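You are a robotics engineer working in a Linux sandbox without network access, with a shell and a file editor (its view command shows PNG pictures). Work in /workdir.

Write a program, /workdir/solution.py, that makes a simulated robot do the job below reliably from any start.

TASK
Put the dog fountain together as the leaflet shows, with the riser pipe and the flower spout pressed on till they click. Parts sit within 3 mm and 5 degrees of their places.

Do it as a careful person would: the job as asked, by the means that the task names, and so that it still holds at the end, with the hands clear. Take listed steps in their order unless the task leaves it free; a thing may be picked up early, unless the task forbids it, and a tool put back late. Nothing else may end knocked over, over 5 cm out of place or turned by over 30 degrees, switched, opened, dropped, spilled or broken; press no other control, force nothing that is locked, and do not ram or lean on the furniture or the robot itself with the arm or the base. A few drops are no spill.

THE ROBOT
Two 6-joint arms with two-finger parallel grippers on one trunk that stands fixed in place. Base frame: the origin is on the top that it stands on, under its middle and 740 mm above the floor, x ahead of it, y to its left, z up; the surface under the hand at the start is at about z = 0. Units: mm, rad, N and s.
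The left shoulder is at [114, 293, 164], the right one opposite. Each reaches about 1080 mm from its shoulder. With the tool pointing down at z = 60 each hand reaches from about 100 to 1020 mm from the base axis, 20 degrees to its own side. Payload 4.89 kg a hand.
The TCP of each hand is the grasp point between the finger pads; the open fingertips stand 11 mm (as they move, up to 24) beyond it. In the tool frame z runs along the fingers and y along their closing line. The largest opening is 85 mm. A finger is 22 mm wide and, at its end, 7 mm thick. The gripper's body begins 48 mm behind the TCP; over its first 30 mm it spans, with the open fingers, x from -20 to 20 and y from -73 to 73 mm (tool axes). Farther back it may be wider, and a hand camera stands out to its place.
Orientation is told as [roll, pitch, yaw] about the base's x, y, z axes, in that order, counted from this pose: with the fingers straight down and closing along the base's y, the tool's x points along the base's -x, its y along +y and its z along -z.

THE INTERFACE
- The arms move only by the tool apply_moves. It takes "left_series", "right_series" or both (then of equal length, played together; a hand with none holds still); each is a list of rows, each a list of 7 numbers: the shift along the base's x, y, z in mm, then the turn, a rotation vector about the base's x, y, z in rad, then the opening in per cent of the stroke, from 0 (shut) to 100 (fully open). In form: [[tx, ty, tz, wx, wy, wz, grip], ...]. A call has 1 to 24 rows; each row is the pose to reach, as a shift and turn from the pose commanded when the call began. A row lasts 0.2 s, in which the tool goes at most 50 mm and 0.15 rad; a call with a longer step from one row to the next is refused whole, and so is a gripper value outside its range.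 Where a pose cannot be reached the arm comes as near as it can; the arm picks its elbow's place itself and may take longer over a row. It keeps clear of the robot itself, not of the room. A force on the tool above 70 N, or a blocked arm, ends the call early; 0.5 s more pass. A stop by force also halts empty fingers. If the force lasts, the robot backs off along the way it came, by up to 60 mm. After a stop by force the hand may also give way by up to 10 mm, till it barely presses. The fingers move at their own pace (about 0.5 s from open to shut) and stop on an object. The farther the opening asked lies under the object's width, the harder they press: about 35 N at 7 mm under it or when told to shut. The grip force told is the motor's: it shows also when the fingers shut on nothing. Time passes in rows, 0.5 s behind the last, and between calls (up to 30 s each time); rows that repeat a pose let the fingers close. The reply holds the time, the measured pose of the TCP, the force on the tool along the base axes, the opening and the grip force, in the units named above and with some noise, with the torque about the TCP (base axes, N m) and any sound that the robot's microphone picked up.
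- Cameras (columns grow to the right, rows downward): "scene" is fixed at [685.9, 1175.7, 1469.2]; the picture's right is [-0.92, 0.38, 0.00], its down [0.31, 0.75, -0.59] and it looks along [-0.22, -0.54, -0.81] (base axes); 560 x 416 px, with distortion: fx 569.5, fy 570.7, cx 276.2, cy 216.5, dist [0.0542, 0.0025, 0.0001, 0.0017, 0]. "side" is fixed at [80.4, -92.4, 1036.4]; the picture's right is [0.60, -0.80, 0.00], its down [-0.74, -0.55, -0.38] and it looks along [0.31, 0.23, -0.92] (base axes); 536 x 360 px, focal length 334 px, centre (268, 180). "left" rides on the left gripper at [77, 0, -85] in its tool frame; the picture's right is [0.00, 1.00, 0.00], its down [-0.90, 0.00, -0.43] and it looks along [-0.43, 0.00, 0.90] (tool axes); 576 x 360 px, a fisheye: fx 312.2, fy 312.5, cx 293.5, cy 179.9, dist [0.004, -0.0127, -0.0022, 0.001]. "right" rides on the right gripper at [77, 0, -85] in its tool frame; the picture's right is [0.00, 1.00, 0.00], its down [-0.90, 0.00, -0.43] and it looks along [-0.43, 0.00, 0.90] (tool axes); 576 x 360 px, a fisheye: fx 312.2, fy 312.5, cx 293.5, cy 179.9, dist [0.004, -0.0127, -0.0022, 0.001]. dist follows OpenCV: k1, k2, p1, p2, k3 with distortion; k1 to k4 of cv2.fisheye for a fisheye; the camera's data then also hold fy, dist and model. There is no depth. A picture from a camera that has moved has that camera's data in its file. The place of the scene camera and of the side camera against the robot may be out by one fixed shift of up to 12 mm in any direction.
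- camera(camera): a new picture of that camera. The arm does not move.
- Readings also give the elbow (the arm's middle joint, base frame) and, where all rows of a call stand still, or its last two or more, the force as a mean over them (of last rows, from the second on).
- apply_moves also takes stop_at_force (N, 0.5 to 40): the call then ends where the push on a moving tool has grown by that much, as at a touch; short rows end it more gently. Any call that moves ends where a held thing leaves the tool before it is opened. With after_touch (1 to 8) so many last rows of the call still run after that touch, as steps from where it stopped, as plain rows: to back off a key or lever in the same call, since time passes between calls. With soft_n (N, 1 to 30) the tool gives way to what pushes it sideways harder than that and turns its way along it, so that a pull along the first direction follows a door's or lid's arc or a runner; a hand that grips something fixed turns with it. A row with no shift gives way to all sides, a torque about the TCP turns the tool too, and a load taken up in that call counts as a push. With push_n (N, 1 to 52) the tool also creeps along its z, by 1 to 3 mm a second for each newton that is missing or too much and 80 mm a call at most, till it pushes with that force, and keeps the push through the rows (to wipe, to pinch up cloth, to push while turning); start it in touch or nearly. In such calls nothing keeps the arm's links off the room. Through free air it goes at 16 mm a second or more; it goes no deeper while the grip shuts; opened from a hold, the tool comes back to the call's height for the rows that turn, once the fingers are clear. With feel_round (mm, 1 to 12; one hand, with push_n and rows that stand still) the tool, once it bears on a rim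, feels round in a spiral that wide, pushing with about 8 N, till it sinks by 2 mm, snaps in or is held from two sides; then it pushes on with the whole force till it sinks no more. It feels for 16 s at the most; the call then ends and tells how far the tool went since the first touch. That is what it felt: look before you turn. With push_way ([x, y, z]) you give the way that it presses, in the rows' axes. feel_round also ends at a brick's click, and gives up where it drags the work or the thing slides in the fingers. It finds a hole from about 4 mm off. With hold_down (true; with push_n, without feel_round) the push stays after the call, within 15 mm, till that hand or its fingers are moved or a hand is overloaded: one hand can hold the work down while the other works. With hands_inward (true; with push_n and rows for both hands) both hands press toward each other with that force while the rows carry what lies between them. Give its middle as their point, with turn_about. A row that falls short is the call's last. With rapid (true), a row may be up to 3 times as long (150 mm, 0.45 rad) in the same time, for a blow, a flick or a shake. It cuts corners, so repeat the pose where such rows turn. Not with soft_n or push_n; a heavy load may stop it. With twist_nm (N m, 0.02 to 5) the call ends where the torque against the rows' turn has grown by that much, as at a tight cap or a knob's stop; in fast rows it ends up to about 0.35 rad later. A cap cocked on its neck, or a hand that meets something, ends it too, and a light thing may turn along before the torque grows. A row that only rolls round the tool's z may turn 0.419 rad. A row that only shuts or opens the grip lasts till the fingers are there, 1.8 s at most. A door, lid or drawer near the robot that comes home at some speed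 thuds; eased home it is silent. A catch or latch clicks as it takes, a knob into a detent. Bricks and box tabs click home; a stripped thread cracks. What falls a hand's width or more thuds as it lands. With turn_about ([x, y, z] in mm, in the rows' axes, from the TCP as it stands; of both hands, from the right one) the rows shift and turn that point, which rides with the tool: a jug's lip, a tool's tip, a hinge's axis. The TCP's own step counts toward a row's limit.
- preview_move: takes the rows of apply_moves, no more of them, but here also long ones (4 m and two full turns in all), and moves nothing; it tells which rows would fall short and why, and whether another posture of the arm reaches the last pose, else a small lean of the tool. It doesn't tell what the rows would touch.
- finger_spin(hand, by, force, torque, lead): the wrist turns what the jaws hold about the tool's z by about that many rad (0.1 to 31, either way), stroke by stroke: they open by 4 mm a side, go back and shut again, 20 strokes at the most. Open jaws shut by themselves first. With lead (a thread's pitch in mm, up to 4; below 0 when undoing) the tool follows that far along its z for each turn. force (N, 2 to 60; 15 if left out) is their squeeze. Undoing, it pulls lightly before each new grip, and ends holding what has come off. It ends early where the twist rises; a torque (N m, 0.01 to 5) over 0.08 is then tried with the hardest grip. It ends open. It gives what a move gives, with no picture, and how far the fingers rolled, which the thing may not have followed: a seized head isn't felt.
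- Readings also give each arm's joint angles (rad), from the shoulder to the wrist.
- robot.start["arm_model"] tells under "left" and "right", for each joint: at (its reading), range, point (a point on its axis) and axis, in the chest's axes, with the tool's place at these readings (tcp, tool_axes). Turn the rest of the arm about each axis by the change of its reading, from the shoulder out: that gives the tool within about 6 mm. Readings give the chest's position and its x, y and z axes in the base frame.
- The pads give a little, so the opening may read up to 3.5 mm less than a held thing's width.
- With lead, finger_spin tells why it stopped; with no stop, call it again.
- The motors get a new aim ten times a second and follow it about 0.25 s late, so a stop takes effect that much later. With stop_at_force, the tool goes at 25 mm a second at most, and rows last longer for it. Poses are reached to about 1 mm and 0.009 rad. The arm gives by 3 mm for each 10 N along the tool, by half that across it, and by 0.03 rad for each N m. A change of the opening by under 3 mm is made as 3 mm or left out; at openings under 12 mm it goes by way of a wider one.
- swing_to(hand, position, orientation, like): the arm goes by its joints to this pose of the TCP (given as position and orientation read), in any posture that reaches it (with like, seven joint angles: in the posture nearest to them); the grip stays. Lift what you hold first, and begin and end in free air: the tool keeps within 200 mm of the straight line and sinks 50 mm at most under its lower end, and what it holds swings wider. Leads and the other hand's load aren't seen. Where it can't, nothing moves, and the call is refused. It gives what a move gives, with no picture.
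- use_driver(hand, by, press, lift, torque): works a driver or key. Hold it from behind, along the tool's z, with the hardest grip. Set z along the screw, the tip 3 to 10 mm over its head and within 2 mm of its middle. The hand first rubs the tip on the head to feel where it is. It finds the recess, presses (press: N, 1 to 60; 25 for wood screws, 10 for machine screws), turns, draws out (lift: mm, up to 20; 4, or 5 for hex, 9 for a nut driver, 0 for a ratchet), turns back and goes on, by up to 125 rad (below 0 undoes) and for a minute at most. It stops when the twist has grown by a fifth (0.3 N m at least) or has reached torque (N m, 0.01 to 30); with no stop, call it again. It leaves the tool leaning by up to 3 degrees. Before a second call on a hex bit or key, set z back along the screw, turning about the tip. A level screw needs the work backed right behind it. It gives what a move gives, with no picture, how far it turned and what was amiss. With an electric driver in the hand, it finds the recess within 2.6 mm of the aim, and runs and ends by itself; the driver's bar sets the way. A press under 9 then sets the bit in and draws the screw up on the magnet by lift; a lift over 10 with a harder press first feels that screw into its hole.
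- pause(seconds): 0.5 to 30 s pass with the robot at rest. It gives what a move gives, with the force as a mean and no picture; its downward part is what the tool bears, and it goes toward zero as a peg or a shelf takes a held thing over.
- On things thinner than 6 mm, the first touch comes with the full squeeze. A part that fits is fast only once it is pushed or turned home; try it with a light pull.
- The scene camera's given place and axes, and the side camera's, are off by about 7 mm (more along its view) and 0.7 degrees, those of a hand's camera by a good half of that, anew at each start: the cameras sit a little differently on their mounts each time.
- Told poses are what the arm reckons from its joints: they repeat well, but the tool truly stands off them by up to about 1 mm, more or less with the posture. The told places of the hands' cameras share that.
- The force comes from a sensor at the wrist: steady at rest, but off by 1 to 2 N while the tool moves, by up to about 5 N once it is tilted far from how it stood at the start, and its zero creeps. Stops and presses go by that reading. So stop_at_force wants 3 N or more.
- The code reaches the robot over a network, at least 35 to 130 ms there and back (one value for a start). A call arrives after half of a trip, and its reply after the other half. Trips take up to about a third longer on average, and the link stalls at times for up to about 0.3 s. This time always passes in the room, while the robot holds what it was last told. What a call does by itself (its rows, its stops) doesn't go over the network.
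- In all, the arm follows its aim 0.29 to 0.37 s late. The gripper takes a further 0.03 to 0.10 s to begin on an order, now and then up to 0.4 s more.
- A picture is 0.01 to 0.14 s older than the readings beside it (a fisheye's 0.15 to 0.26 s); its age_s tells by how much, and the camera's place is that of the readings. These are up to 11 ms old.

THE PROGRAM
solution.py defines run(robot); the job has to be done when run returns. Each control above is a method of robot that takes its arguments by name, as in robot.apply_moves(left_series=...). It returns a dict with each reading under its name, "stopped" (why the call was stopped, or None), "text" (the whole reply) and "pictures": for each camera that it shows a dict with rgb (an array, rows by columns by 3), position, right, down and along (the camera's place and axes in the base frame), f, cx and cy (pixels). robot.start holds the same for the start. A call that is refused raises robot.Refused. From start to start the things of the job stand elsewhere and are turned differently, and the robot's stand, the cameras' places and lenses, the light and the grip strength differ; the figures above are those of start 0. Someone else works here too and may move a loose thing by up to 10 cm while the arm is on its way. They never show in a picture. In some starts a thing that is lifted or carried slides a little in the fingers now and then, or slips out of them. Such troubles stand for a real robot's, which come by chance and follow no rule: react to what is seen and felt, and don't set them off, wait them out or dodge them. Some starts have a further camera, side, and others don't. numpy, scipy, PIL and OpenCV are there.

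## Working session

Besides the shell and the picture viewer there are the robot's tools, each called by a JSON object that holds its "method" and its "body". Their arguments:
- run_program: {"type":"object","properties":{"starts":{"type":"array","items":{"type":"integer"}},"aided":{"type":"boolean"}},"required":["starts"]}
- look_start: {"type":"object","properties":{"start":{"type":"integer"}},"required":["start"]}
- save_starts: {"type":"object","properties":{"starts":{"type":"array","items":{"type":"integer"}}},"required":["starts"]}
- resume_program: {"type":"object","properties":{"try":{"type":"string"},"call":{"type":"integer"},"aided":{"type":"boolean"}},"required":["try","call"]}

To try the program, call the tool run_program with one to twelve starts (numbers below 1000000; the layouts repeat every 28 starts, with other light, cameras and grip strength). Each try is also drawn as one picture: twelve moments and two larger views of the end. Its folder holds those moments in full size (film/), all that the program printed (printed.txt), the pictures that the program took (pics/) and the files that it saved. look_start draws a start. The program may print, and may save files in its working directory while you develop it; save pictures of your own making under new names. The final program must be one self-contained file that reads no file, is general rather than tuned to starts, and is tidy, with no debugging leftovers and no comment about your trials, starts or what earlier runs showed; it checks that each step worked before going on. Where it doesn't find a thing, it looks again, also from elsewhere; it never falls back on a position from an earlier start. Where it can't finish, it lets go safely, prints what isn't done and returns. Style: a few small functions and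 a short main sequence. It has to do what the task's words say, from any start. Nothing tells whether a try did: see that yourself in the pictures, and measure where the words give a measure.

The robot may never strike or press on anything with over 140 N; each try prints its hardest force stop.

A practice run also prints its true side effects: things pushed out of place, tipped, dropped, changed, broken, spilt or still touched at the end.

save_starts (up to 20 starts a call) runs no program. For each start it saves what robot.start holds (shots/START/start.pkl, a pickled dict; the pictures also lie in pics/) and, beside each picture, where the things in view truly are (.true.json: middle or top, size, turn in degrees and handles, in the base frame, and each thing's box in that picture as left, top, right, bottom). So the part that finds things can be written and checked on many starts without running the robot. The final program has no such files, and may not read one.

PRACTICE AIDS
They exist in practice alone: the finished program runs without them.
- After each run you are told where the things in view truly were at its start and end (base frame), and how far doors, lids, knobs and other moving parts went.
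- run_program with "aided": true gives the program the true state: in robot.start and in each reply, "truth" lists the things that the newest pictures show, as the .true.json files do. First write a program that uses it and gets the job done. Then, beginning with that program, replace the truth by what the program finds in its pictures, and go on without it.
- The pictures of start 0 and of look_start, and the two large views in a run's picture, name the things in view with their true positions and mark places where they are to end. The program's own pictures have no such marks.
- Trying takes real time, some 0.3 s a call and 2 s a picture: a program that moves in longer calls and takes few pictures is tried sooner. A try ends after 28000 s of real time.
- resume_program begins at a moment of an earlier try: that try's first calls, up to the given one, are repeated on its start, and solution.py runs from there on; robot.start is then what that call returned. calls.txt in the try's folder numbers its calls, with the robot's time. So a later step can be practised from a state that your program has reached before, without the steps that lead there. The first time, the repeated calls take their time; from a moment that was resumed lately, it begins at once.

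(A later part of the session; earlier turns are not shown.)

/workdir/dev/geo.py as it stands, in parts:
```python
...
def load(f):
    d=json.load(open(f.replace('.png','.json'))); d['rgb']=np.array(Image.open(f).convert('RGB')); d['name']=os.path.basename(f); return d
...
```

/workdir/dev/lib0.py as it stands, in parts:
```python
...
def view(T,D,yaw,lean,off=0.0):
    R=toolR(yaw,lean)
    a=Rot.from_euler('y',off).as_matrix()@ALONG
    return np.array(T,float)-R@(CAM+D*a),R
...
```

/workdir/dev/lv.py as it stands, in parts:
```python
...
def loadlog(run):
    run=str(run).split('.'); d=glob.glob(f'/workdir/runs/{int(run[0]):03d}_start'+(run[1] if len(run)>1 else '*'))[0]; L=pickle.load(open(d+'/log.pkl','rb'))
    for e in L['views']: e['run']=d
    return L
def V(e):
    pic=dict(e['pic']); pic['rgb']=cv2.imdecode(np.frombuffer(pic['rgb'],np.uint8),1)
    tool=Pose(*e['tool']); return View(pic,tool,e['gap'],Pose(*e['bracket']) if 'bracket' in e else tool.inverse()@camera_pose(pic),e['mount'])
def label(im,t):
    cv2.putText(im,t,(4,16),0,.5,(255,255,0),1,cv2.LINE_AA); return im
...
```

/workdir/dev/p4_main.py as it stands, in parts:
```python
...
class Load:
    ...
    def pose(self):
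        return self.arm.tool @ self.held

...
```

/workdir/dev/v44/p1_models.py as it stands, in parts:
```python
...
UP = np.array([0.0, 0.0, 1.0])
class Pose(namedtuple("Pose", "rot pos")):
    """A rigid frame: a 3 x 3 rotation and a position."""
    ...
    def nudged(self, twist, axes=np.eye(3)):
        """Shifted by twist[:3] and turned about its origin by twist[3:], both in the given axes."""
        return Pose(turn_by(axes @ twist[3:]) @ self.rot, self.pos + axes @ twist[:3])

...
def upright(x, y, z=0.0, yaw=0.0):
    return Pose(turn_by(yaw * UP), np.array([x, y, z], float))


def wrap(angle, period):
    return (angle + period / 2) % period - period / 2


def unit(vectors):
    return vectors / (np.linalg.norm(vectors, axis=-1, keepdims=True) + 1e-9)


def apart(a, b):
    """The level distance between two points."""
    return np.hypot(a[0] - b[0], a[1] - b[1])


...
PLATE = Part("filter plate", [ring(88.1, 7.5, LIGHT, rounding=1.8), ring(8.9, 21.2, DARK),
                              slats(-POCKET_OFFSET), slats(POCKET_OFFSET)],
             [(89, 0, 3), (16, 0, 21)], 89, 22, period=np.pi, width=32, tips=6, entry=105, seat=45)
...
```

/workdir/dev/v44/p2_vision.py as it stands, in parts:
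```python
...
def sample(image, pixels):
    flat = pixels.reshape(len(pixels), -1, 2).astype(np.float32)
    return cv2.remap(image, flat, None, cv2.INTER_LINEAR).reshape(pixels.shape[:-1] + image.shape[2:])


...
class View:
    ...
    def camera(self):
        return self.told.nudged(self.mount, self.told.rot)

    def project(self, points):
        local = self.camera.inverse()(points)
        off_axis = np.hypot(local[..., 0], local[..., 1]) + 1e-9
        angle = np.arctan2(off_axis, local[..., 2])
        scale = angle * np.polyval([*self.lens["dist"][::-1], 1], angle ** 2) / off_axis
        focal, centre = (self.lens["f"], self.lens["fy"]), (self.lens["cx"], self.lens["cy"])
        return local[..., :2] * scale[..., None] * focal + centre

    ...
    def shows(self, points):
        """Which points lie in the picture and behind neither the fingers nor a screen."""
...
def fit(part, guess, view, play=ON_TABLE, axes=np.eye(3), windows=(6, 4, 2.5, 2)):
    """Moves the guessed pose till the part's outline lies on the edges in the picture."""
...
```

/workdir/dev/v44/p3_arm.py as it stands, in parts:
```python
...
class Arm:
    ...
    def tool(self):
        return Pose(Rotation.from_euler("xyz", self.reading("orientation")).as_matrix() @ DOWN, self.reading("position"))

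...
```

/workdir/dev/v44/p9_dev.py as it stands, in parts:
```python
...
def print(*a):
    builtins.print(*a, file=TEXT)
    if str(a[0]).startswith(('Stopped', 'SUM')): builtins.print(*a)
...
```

View /workdir/runs/045_start63/film.png

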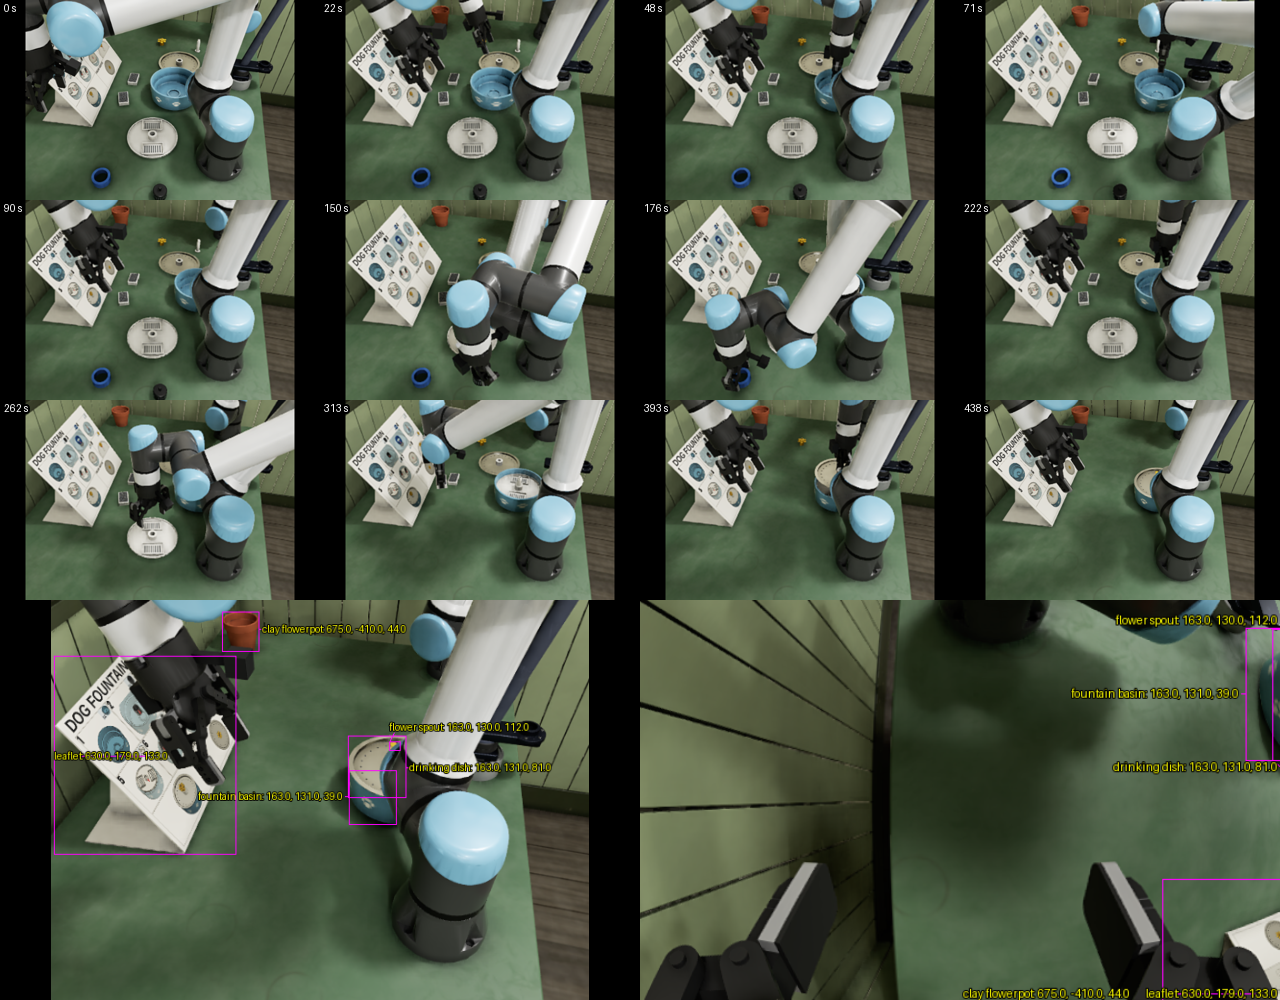

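```bash
cd /workdir; ls start0 start0/pics; cat start0/pics/000_scene.true.json 2>/dev/null | head -c 2500; ls shots | head -3; cat shots/$(ls shots | head -1)/pics/*scene.true.json | head -c 3000
```

```text
start0:
pics

start0/pics:
000_left.json
000_left.png
000_right.json
000_right.png
000_scene.json
000_scene.png
000_side.json
000_side.png
0
1
10
{"time_s": 0.0, "things": [{"name": "fountain basin", "centre": [298.0, 142.0, 39.0], "size": [196.0, 196.0, 78.0], "yaw": -91.0, "tilt": 0, "foot_top_z": [0.0, 78.0], "box": [235, 174, 293, 224]}, {"name": "cordless pump", "centre": [284.0, 578.0, 21.0], "size": [40.0, 40.0, 42.0], "yaw": -66.0, "tilt": 0, "foot_top_z": [0.0, 42.0], "box": [320, 314, 335, 332]}, {"name": "foam sleeve", "centre": [403.0, 575.0, 11.0], "size": [56.0, 56.0, 22.0], "yaw": -102.0, "tilt": 0, "foot_top_z": [0.0, 22.0], "box": [278, 326, 299, 349]}, {"name": "filter plate", "centre": [295.0, 385.0, 11.0], "size": [178.0, 178.0, 22.0], "yaw": -70.0, "tilt": 0, "foot_top_z": [0.0, 22.0], "handles": [[295.0, 385.0, 13.0]], "box": [267, 246, 325, 298]}, {"name": "carbon filter", "centre": [481.0, 182.0, 9.0], "size": [40.0, 66.0, 17.0], "yaw": 8.0, "tilt": 0, "foot_top_z": [0.0, 17.0], "box": [209, 237, 225, 251]}, {"name": "carbon filter", "centre": [452.0, -31.0, 9.0], "size": [40.0, 66.0, 17.0], "yaw": 23.0, "tilt": 0, "foot_top_z": [0.0, 17.0], "box": [191, 177, 212, 197]}, {"name": "drinking dish", "centre": [298.0, -91.0, 11.0], "size": [198.0, 198.0, 22.0], "yaw": -90.0, "tilt": 0, "foot_top_z": [0.0, 22.0], "handles": [[298.0, -91.0, 12.0]], "box": [210, 141, 267, 183]}, {"name": "riser pipe", "centre": [375.0, -235.0, 33.0], "size": [26.0, 26.0, 66.0], "yaw": 145.0, "tilt": 0, "foot_top_z": [0.0, 66.0], "box": [200, 127, 207, 144]}, {"name":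 "flower spout", "centre": [477.0, -250.0, 17.0], "size": [49.0, 44.0, 33.0], "yaw": -145.0, "tilt": 0, "foot_top_z": [0.0, 33.0], "box": [167, 137, 182, 150]}, {"name": "leaflet", "centre": [639.0, 125.0, 133.0], "size": [420.0, 193.0, 265.0], "yaw": -93.0, "tilt": 0, "foot_top_z": [0.0, 265.0], "box": [110, 141, 209, 310]}, {"name": "clay flowerpot", "centre": [665.0, 730.0, 44.0], "size": [102.0, 99.0, 88.0], "yaw": 180.0, "tilt": 0, "foot_top_z": [0.0, 88.0], "box": [192, 399, 235, 434]}, {"name": "clay flowerpot", "centre": [675.0, -410.0, 44.0], "size": [102.0, 99.0, 88.0], "yaw": 180.0, "tilt": 0, "foot_top_z": [0.0, 88.0], "box": [88, 104, 119, 140]}]}
```

View /workdir/start0/pics/000_scene.png

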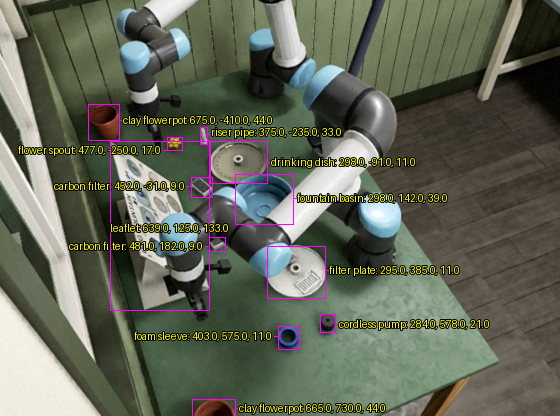

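```bash
cd /workdir; ls runs | head -12; ls runs/001*/pics runs/002*/pics 2>/dev/null | head -60; ls /tmp/*.png | head -40; ls *.png dev/*.png 2>/dev/null
```

```text
003_start0
004_start0
005_start0
006_start0
007_start0
008_start0
009_start0
009_start1
009_start2
009_start3
009_start4
009_start5
/tmp/a.png
/tmp/b.png
```

```bash
cd /workdir; ls runs/003_start0/pics runs/004_start0/pics 2>/dev/null | head -80; ls runs/044_start56 runs/044_start56/film runs/044_start56/pics | head -60
```

```text
runs/003_start0/pics:
000_left.json
000_left.png
000_right.json
000_right.png
000_scene.json
000_scene.png
000_side.json
000_side.png
006_right.json
006_right.png
008_right.json
008_right.png
010_right.json
010_right.png
013_right.json
013_right.png
015_right.json
015_right.png
017_right.json
017_right.png
020_right.json
020_right.png
025_right.json
025_right.png
028_right.json
028_right.png
032_right.json
032_right.png
035_right.json
035_right.png
039_right.json
039_right.png
042_right.json
042_right.png
047_left.json
047_left.png
051_left.json
051_left.png
054_left.json
054_left.png
058_left.json
058_left.png

runs/004_start0/pics:
000_left.json
000_left.png
000_right.json
000_right.png
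000_scene.json
000_scene.png
000_side.json
000_side.png
027_left.json
027_left.png
032_left.json
032_left.png
037_left.json
037_left.png
042_left.json
042_left.png
047_left.json
047_left.png
051_left.json
051_left.png
056_left.json
056_left.png
062_left.json
062_left.png
067_left.json
067_left.png
071_left.json
071_left.png
076_left.json
076_left.png
081_left.json
081_left.png
086_left.json
086_left.png
091_left.json
runs/044_start56:
calls.txt
film
film.png
log.pkl
log.txt
pics
printed.txt
solution.py

runs/044_start56/film:
00_0s.png
01_20s.png
02_41s.png
03_89s.png
04_107s.png
05_130s.png
06_165s.png
07_196s.png
08_235s.png
09_281s.png
10_332s.png
11_371s.png

runs/044_start56/pics:
000_left.json
000_left.png
000_right.json
000_right.png
000_scene.json
000_scene.png
000_side.json
000_side.png
004_right.json
004_right.png
006_right.json
006_right.png
009_right.json
009_right.png
011_right.json
011_right.png
014_right.json
014_right.png
016_right.json
016_right.png
018_right.json
018_right.png
021_right.json
021_right.png
023_left.json
023_left.png
026_left.json
026_left.png
028_left.json
028_left.png
031_left.json
031_left.png
033_left.json
033_left.png
036_left.json
```

```bash
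cd /workdir; python - <<'E'
from PIL import Image
import glob
fs=sorted(glob.glob('runs/003_start0/pics/0[0-9][0-9]_[lr]*.png'))
ims=[Image.open(f).resize((384,240)) for f in fs]
W=5; M=Image.new('RGB',(384*W,240*((len(ims)+W-1)//W)))
for i,m in enumerate(ims): M.paste(m,(384*(i%W),240*(i//W)))
M.save('/tmp/a.png'); print([f[-13:] for f in fs])
E
```

```text
['/000_left.png', '000_right.png', '006_right.png', '008_right.png', '010_right.png', '013_right.png', '015_right.png', '017_right.png', '020_right.png', '025_right.png', '028_right.png', '032_right.png', '035_right.png', '039_right.png', '042_right.png', '/047_left.png', '/051_left.png', '/054_left.png', '/058_left.png']
```

View /tmp/a.png

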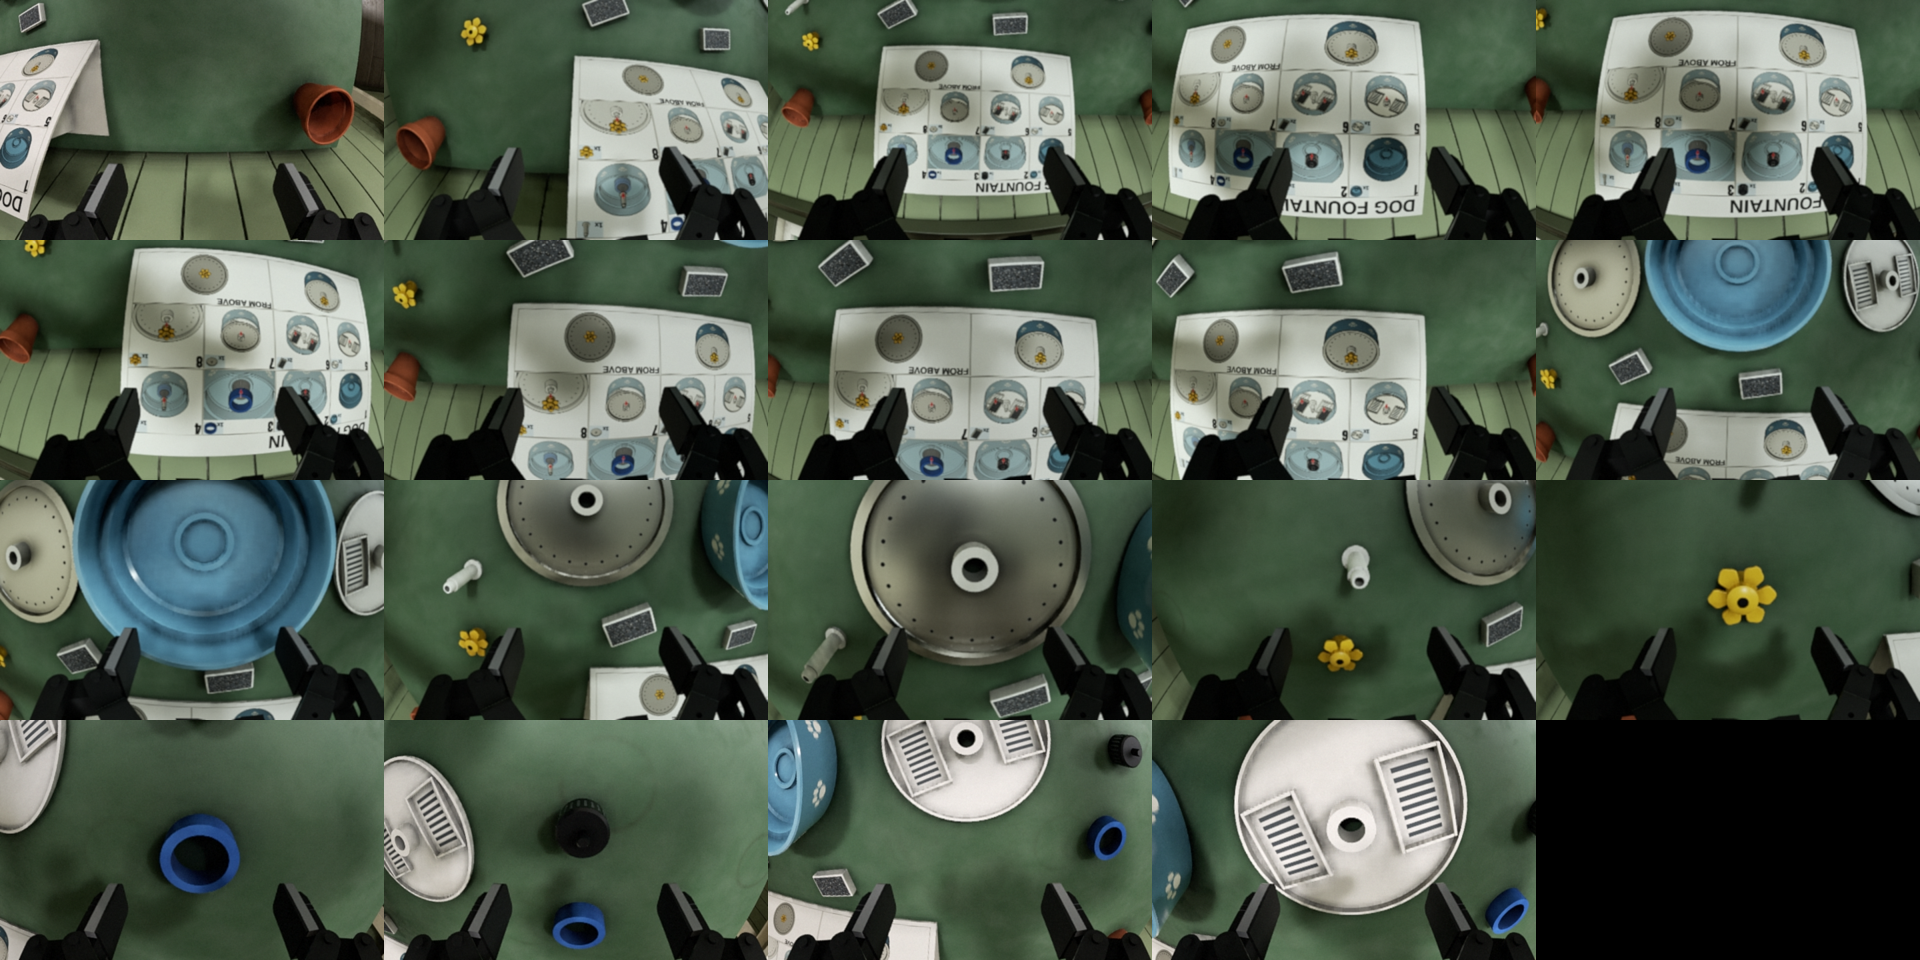

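```bash
cd /workdir/dev; cat lv.py | head -60; python - <<'E'
from PIL import Image
a=Image.open('/workdir/runs/003_start0/pics/010_right.png').rotate(180)
b=Image.open('/workdir/runs/003_start0/pics/008_right.png').rotate(180)
M=Image.new('RGB',(1728,1080)); M.paste(b.resize((1728,1080),Image.LANCZOS),(0,0)); M.save('/tmp/a.png')
E
```

```text
"""load logs; usage: lv.py run idx..."""
from tv import *
import sys,glob
PARTS={p.name:p for p in (WALLS,POCKET,TIP,SQUEEZED,BASIN,PUMP,SLEEVE,RISER,PLATE,FILTER,DISH,FLOWER)}
def loadlog(run):
    run=str(run).split('.'); d=glob.glob(f'/workdir/runs/{int(run[0]):03d}_start'+(run[1] if len(run)>1 else '*'))[0]; L=pickle.load(open(d+'/log.pkl','rb'))
    for e in L['views']: e['run']=d
    return L
def V(e):
    pic=dict(e['pic']); pic['rgb']=cv2.imdecode(np.frombuffer(pic['rgb'],np.uint8),1)
    tool=Pose(*e['tool']); return View(pic,tool,e['gap'],Pose(*e['bracket']) if 'bracket' in e else tool.inverse()@camera_pose(pic),e['mount'])
def label(im,t):
    cv2.putText(im,t,(4,16),0,.5,(255,255,0),1,cv2.LINE_AA); return im
if __name__=='__main__':
    L=loadlog(sys.argv[1])['views']; ims=[]
    for i in sys.argv[2:]:
        e=L[int(i)]; ims.append(label(draw(V(e),[(PARTS[n],Pose(*p)) for n,p,q in e['items'] if q>0.4][-8:]),f"{i} {e['tag']} {e['part']}"))
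    geo.mont(ims,min(3,len(ims)),'/tmp/a.png')
```

View /tmp/a.png

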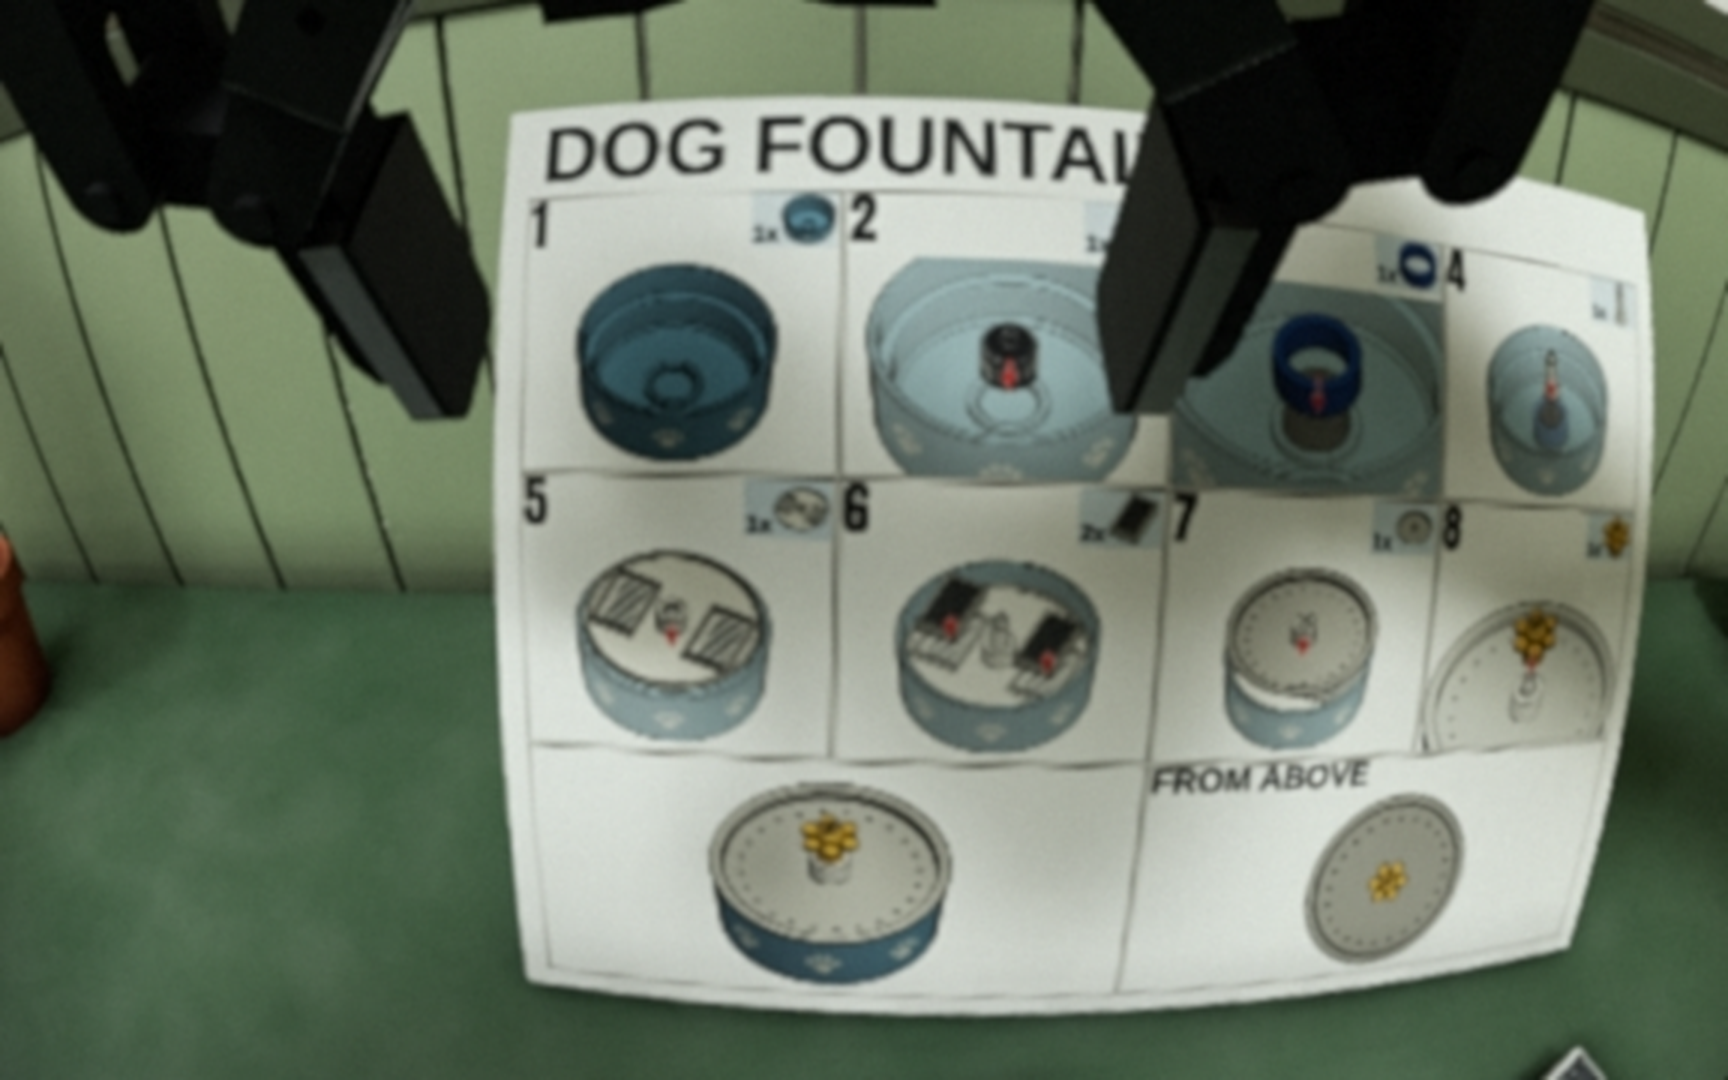

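```bash
cd /workdir/dev; cat > t31.py <<'E'
from lv import *
rows=[]
for run in sys.argv[1:]:
    L=loadlog(run)['views']
    for i,e in enumerate(L):
        if e['tag'] not in('calibrate',) : continue
        if e['tool'][1][2]<300: continue
        b=[t for t in e['truth'] if 'basin' in t['name']]
        if not b: continue
        b=b[0]
        m=[x['mount'] for x in L if x['side']==e['side'] and x['mount'].any()][-1]
        e['mount']=m; v=V(e)
        th=np.radians(np.arange(-180,180,0.25)); z=np.arange(78,0,-0.5)
        T,Z=np.meshgrid(th+np.radians(b['yaw']),z)
        R=92
        P=np.stack([b['centre'][0]+R*np.cos(T),b['centre'][1]+R*np.sin(T),Z],-1)
        px=v.project(P).astype(np.float32)
        im=cv2.remap(np.asarray(v.lens['rgb']),px,None,cv2.INTER_CUBIC)
        d=v.camera.pos[:2]-P[...,:2]; face=(d[...,0]*np.cos(T)+d[...,1]*np.sin(T))>0
        im[~face]=0
        for a in range(0,1440,40): im[-6 if a%360 else -14:,a]=(255,255,0)
        rows.append(label(im,f"{run} {i} {b['yaw']}"))
from PIL import Image
Image.fromarray(np.vstack(rows)).save('/tmp/a.png')
E
python t31.py 44.56 44.57
```

```text
(no output)
```

View /tmp/a.png

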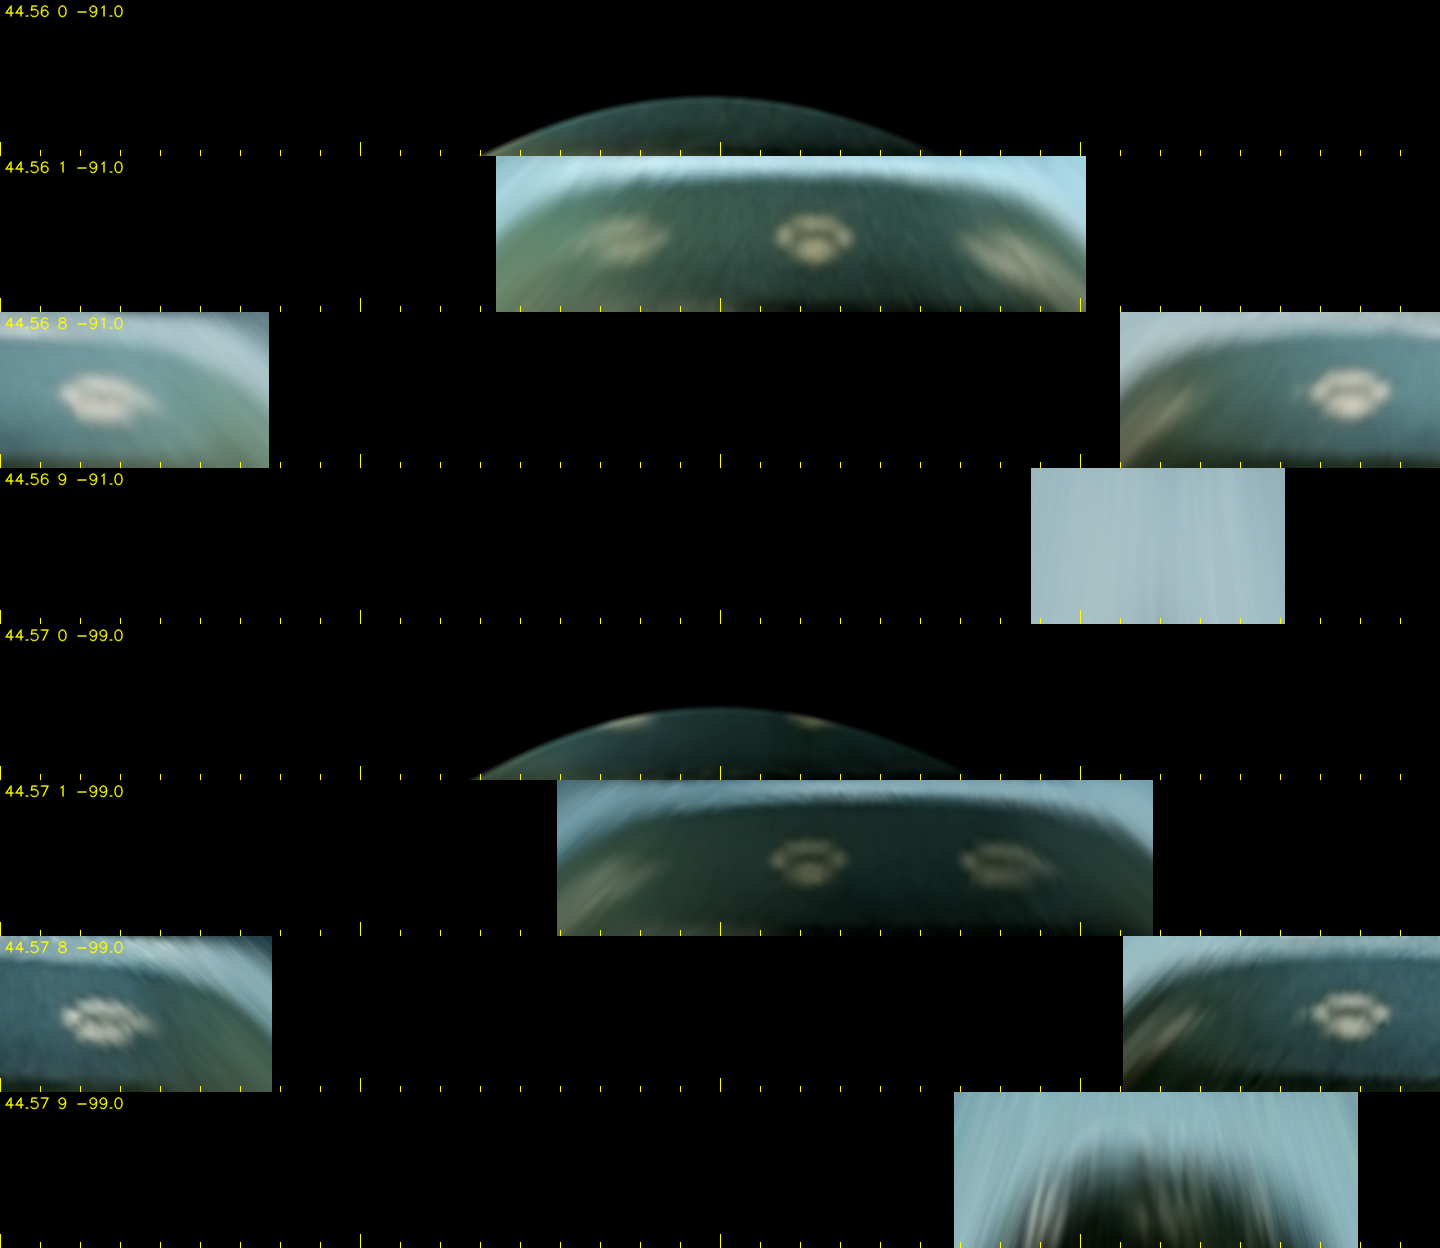

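```bash
cd /workdir/dev; cat > t32.py <<'E'
from lv import *
import os
for d in sorted(sum([glob.glob(f'/workdir/runs/{int(a):03d}_start*') for a in sys.argv[1:]],[])):
    if not os.path.exists(d+'/log.pkl'): continue
    L=pickle.load(open(d+'/log.pkl','rb'))['views']; out=[]
    for e in L:
        if e['part'] not in ('filter plate','carbon filter','drinking dish'): continue
        t=[t for t in e['truth'] if 'plate' in t['name']]
        if not t: continue
        ty=t[0]['yaw']; tool=Pose(*e['tool'])
        if e['part']=='filter plate':
            est=[np.degrees(Pose(*p).yaw) for n,p,q in e['items'] if n=='filter plate']
            out.append(f"{e['tag'][:4]} {ty:.0f}"+(f"({wrap(est[0]-ty,180):+.1f})" if est and e['tag'][:4] in('look','clos') else '')+f"/h{np.degrees(tool.yaw):.0f}")
        elif e['tag'] in ('find_seat',): out.append(f"{e['part'][-4:]} {ty:.0f}")
    print(d[-7:],' '.join(out))
E
python t32.py 39 40 44
```

```text
start37 find -87/h-50 look -87(+0.2)/h-46 clos -87(-0.1)/h-46 brin -40/h0 brin -90/h-49 is_s -90/h-49 lter -90 lter -90 lter -90 dish -90
start44 find -78/h-50 look -78(-0.2)/h-38 clos -78(-0.4)/h-38 brin -44/h0 brin -95/h-50 is_d -95/h-50 is_d -94/h-49 is_d -96/h-51 is_d -95/h-50 find -83/h-50 look -83(-0.2)/h-38 clos -83(-0.5)/h-43 inst -89/h-43 find -89/h-50 look -89(-0.3)/h-43 clos -89(-0.5)/h-49 brin -44/h-0 brin -93/h-49 is_d -93/h-50 is_s -94/h-49 lter -94 lter -94 dish -94
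start46 find -78/h-50 look -78(+0.3)/h-37 clos -78(+0.1)/h-37 brin -40/h0 brin -90/h-49 is_s -90/h-49 lter -90 lter -90 dish -90
start47 find -83/h-49 look -83(+0.3)/h-42 clos -83(+0.1)/h-42 brin -43/h0 brin -93/h-49 is_s -93/h-49 lter -93 lter -93 dish -93
start48 find -89/h-50 look -89(-0.3)/h-50 clos -89(-0.6)/h-50 brin -40/h-0 brin -90/h-50 is_s -90/h-50 lter -90 lter -90 lter -90 dish -90
start49 find -83/h-50 look -83(+0.1)/h-43 clos -83(-0.1)/h-43 brin -40/h0 brin -90/h-49 is_s -90/h-49 lter -90 lter -90 dish -90
start50 find -70/h-50 look -70(-0.0)/h-30 clos -70(-0.3)/h-30 brin -40/h-0 brin -90/h-50 is_s -90/h-50 lter -90 lter -90 dish -90
start51 find -73/h-50 look -73(-0.6)/h-33 clos -73(-0.6)/h-33 brin -40/h0 brin -89/h-49 is_s -90/h-49 lter -90 lter -90 dish -90
start52 find -95/h-50 look -95(-0.1)/h-55 clos -95(-0.3)/h-55 brin -40/h0 brin -90/h-50 is_s -90/h-50 lter -90 lter -90 dish -90
start53 find -78/h-50 look -78(-0.2)/h-38 clos -78(-0.5)/h-38 brin -41/h-0 brin -90/h-49 is_s -90/h-49 lter -90 lter -90 dish -89
start54 find -77/h-49 look -77(-0.0)/h-36 clos -77(-0.3)/h-36 brin -41/h0 brin -89/h-48 is_s -89/h-48 lter -89 lter -89 lter -89 lter -89 dish -89
start55 find -78/h-50 look -78(-0.3)/h-38 clos -78(-0.6)/h-38 brin -44/h0 brin -94/h-50 is_s -94/h-50 lter -94 lter -94 dish -94
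start56 find -70/h-50 look -70(+0.0)/h-30 clos -70(-0.1)/h-30 brin -45/h-0 brin -95/h-50 is_s -95/h-50 lter -95 lter -95 lter -95
start57 find -78/h-50 look -78(+0.4)/h-38 clos -78(+0.0)/h-37 brin -44/h0 brin -93/h-49 is_s -93/h-49 lter -93 lter -93 lter -93 lter -93 dish -93
start58 find -94/h-50 look -94(+0.2)/h-54 clos -94(+0.1)/h-53 brin -40/h0 brin -90/h-50 is_s -90/h-49 lter -90 lter -90 dish -90
start59 find -74/h-50 look -74(+0.1)/h-34 clos -74(-0.1)/h-34 brin -40/h-0 brin -90/h-50 is_s -90/h-50 lter -90 lter -90 dish -90
start60 find -70/h-50 look -70(-0.0)/h-30 clos -70(-0.3)/h-30 brin -40/h-0 brin -90/h-50 is_s -91/h-50 lter -91 lter -91 dish -91
start61 find -70/h-50 look -70(-0.0)/h-30 clos -70(-0.3)/h-30 brin -43/h0 brin -94/h-50 is_s -94/h-50 lter -94 lter -94 dish -94
start62 find -88/h-50 look -88(-0.5)/h-49 clos -88(-0.8)/h-48 brin -40/h0 brin -90/h-49 is_s -90/h-49 lter -90 lter -90 dish -90
start63 find -76/h-50 look -76(+0.2)/h-36 clos -76(-0.1)/h-36 brin -40/h-0 brin -90/h-50 is_s -90/h-50 lter -90 lter -90 dish -90
start64 find -70/h-50 look -70(-0.1)/h-30 clos -70(-0.3)/h-30 brin -40/h0 brin -90/h-49 is_s -90/h-49 lter -90 lter -90 dish -90
start65 find -87/h-49 look -87(+0.3)/h-46 clos -87(-0.0)/h-46 brin -40/h0 brin -90/h-49 is_s -90/h-49 lter -90 lter -90 dish -90
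start66 find -81/h-50 look -81(-0.2)/h-41 clos -81(-0.4)/h-41 brin -40/h0 brin -90/h-50 is_s -90/h-50 lter -90 lter -90 dish -90
start67 find -68/h-50 look -68(-0.4)/h-28 clos -68(-0.7)/h-28 brin -40/h0 brin -90/h-49 is_s -90/h-49 lter -90 lter -90 dish -90 dish -90 dish -90
start56 find -70/h-50 look -70(-0.1)/h-30 clos -70(-0.3)/h-30 brin -40/h0 brin -90/h-49 is_s -90/h-49 lter -90 lter -90 dish -89
start57 find -78/h-50 look -78(+0.3)/h-38 clos -78(-0.0)/h-38 inst -84/h-38 find -84/h-50 look -84(-0.1)/h-37 clos -84(-0.4)/h-44 brin -40/h-0 brin -90/h-50 is_s -94/h-50 lter -94 lter -94 dish -94
start61 find -70/h-50 look -70(-0.0)/h-30 clos -70(-0.3)/h-30 inst -73/h-30 find -73/h-50 look -73(-0.1)/h-30 clos -73(-0.3)/h-33 brin -40/h0 brin -92/h-50 is_s -92/h-50 lter -92 lter -92 dish -92
start63 find -76/h-50 look -76(+0.4)/h-35 clos -76(+0.1)/h-35 brin -40/h-0 brin -90/h-50 is_s -90/h-50 lter -90 lter -90 dish -90
start67 find -68/h-50 look -68(-0.5)/h-29 clos -68(-0.8)/h-29 brin -40/h-0 brin -90/h-50 is_s -90/h-50 lter -90 lter -90 dish -90
start68 find -76/h-50 look -76(-0.2)/h-36 clos -76(-0.4)/h-36 brin -44/h-0 brin -94/h-50 is_s -94/h-50 lter -94 lter -94 dish -95
start69 find -87/h-50 look -87(+0.1)/h-47 clos -87(-0.1)/h-47 brin -40/h-0 brin -90/h-50 is_s -91/h-50 lter -91 lter -91 dish -91
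start70 find -71/h-50 look -71(-0.2)/h-31 clos -71(-0.5)/h-31 brin -40/h-0 brin -90/h-51 is_s -90/h-50 lter -90 lter -90 dish -90
```

```bash
cd /workdir/dev; cat > t33.py <<'E'
from lv import *
import os
def paw_wave(basin, view, R, Z):
    angles = np.radians(np.arange(360))
    outward = np.c_[np.cos(angles), np.sin(angles), 0 * angles]
    wall = basin.pos + R * outward + Z * UP
    weight = np.maximum((unit(view.camera.pos - wall) * outward).sum(1) - 0.15, 0) * view.shows(wall)
    red = sample(view.image, view.project(wall))[:, 0]
    red = red - np.convolve(np.tile(red,3), np.ones(45)/45, 'same')[360:720]
    return -(weight * red * np.exp(8j * angles)).sum()
D=[]
for d in sorted(sum([glob.glob(f'/workdir/runs/{int(a):03d}_start*') for a in sys.argv[1:]],[])):
    if not os.path.exists(d+'/log.pkl'): continue
    L=pickle.load(open(d+'/log.pkl','rb'))['views']; vs=[]
    for e in L:
        if e['tag']!='calibrate' or e['tool'][1][2]<300: continue
        b=[t for t in e['truth'] if 'basin' in t['name']]
        if not b: continue
        e['mount']=[x['mount'] for x in L if x['side']==e['side'] and x['mount'].any()][-1]
        vs.append((V(e),b[0],e['side']))
    D.append((d,vs))
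for R in (92,94,96):
  for Z in (36,38,40):
    E=[]
    for d,vs in D:
        w=[paw_wave(upright(*b['centre'][:2]),v,R,Z)*np.exp(-8j*np.radians(b['yaw'])) for v,b,s in vs]
        E.append([np.degrees(np.angle(x))/8 for x in (sum(x for x,(v,b,s) in zip(w,vs) if s=='left'),sum(x for x,(v,b,s) in zip(w,vs) if s=='right'),sum(w))])
    E=np.array(E); print(R,Z,E.mean(0).round(2),E.std(0).round(2),np.abs(E).max(0).round(1))
E
python t33.py 29 39 40 44
```

```text
92 36 [0.57 0.06 0.36] [0.54 0.52 0.46] [1.5 1.2 1.2]
92 38 [0.59 0.08 0.39] [0.53 0.53 0.46] [1.5 1.2 1.2]
92 40 [0.59 0.08 0.39] [0.51 0.55 0.45] [1.5 1.2 1.2]
94 36 [ 0.58 -0.06  0.3 ] [0.62 0.75 0.54] [1.7 3.  1.2]
94 38 [0.53 0.09 0.34] [0.59 0.47 0.45] [1.6 1.1 1.2]
94 40 [0.53 0.1  0.35] [0.58 0.46 0.45] [1.6 1.  1.2]
96 36 [ 0.63 -0.09  0.28] [0.69 0.56 0.51] [1.9 1.7 1.1]
96 38 [ 0.56 -0.08  0.27] [0.64 0.57 0.48] [1.6 1.5 1.1]
96 40 [0.52 0.04 0.31] [0.62 0.44 0.44] [1.6 0.9 1.1]
```

```bash
cd /workdir/dev; head -20 tv.py; cat > t34.py <<'E'
from lv import *
import os
TURNING=np.array([0,0,0,0,0,0.03])
def best_turn2(part, pose, view, reach, play):
    turns = np.arange(-reach, reach, 0.04)
    fits = [fit(part, pose.nudged([0,0,0,0,0,turn]), view, play, windows=(2.5, 2, 2)) for turn in turns]
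    return max(fits, key=lambda seen: seen.quality - 0.02 * apart(seen.pose.pos, pose.pos)
               - 0.03 * abs(wrap(seen.pose.yaw - pose.yaw, 2 * np.pi)))
for d in sorted(sum([glob.glob(f'/workdir/runs/{int(a):03d}_start*') for a in sys.argv[1:]],[])):
    if not os.path.exists(d+'/log.pkl'): continue
    L=pickle.load(open(d+'/log.pkl','rb'))['views']; out=[]
    for e in L:
        if e['part']!='filter plate' or e['tag']!='bring_over': continue
        t=[t for t in e['truth'] if 'plate' in t['name']]
        if not t: continue
        p=[Pose(*p) for n,p,q in e['items'] if n=='filter plate' and q==1.0][0]
        v=V(e); s=best_turn2(PLATE,p,v,0.16,TURNING)
        out.append(f"{wrap(np.degrees(p.yaw)-t[0]['yaw'],180):+.1f} -> {wrap(np.degrees(s.pose.yaw)-t[0]['yaw'],180):+.1f} q{s.quality:.2f} |")
    print(d[-7:],' '.join(out))
E
python t34.py 40 44
```

```text
exec(open('/workdir/dev/p1_models.py').read()); exec(open('/workdir/dev/p2_vision.py').read())
import geo,time,pickle
from PIL import Image
np.set_printoptions(suppress=True,precision=3,linewidth=200)
CAMT=Pose(np.array([[0,1,0],[-0.9023,0,-0.4311],[-0.4311,0,0.9023]]).T,np.array([77.,0,-85]))
def mk(p,mount,gap=85):
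    R,P=geo.camRP(p); return View(p,Pose(R,P)@CAMT.inverse(),gap,np.array(mount,float))
def draw(view,items,sc=1,box=None,gamma=0.8):
    im=np.asarray(view.lens['rgb']); im=(255*(im/255.)**gamma).astype(np.uint8)
    im=cv2.resize(im,None,fx=sc,fy=sc,interpolation=cv2.INTER_CUBIC)
    for part,pose in items:
        m=match(part,pose,view,2)
        if not len(m.points): continue
        u=view.project(pose(m.points)); good=m.found&(abs(((u-m.pixels)*m.normals).sum(1))<1.1)
        for q,g in zip(u,good): cv2.circle(im,tuple(((q+.5)*sc*8-4).astype(int).tolist()),int(8*max(.6,sc*.4)),(0,255,0) if g else (255,0,0),-1,shift=3)
    if box is not None:
        c=(view.project(box[0])*sc).astype(int); h=int(box[1]*sc); im=np.pad(im,((h,h),(h,h),(0,0)))[max(c[1],0):max(c[1],0)+2*h,max(c[0],0):max(c[0],0)+2*h]
    return np.ascontiguousarray(im[::-1,::-1])
if __name__=='__main__':
    V=geo.views('../runs/004_start0'); M={}
start56 +4.6 -> -0.0 q0.98 | +5.1 -> +0.1 q0.99 |
start57 +3.5 -> -0.9 q0.96 | +3.6 -> -0.8 q0.98 |
start58 -0.2 -> -0.5 q0.95 | +0.3 -> -0.1 q0.95 |
start59 -0.2 -> -0.7 q0.96 | -0.1 -> -0.6 q0.97 |
start60 -0.3 -> -0.5 q0.96 | +0.3 -> +0.0 q0.98 |
start61 +2.9 -> -0.8 q0.98 | +4.0 -> -1.0 q0.98 |
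start62 -0.2 -> -0.6 q0.97 | +0.2 -> -0.2 q0.97 |
start63 -0.3 -> -0.7 q0.95 | +0.1 -> -0.3 q0.96 |
start64 -0.1 -> -0.6 q0.97 | +0.2 -> -0.3 q0.96 |
start65 -0.2 -> -0.8 q0.95 | +0.1 -> -0.5 q0.94 |
start66 -0.0 -> -0.5 q0.95 | +0.2 -> -0.3 q0.99 |
start67 -0.1 -> -0.5 q0.97 | +0.3 -> -0.2 q0.97 |
start56 -0.2 -> -0.7 q0.97 | +0.3 -> -0.1 q0.96 |
start57 -0.2 -> -0.7 q0.96 | +0.1 -> -0.5 q0.96 |
start61 -0.2 -> -0.6 q0.97 | +2.0 -> -0.5 q0.97 |
start63 -0.2 -> -0.6 q0.96 | +0.2 -> -0.2 q0.96 |
start67 -0.2 -> -0.5 q0.96 | +0.3 -> -0.1 q0.97 |
start68 +4.0 -> -0.4 q0.97 | +3.7 -> -0.6 q0.97 |
start69 -0.2 -> -0.6 q0.96 | -0.2 -> -0.6 q0.96 |
start70 -0.1 -> -0.5 q0.96 | -0.4 -> -0.9 q0.94 |
```

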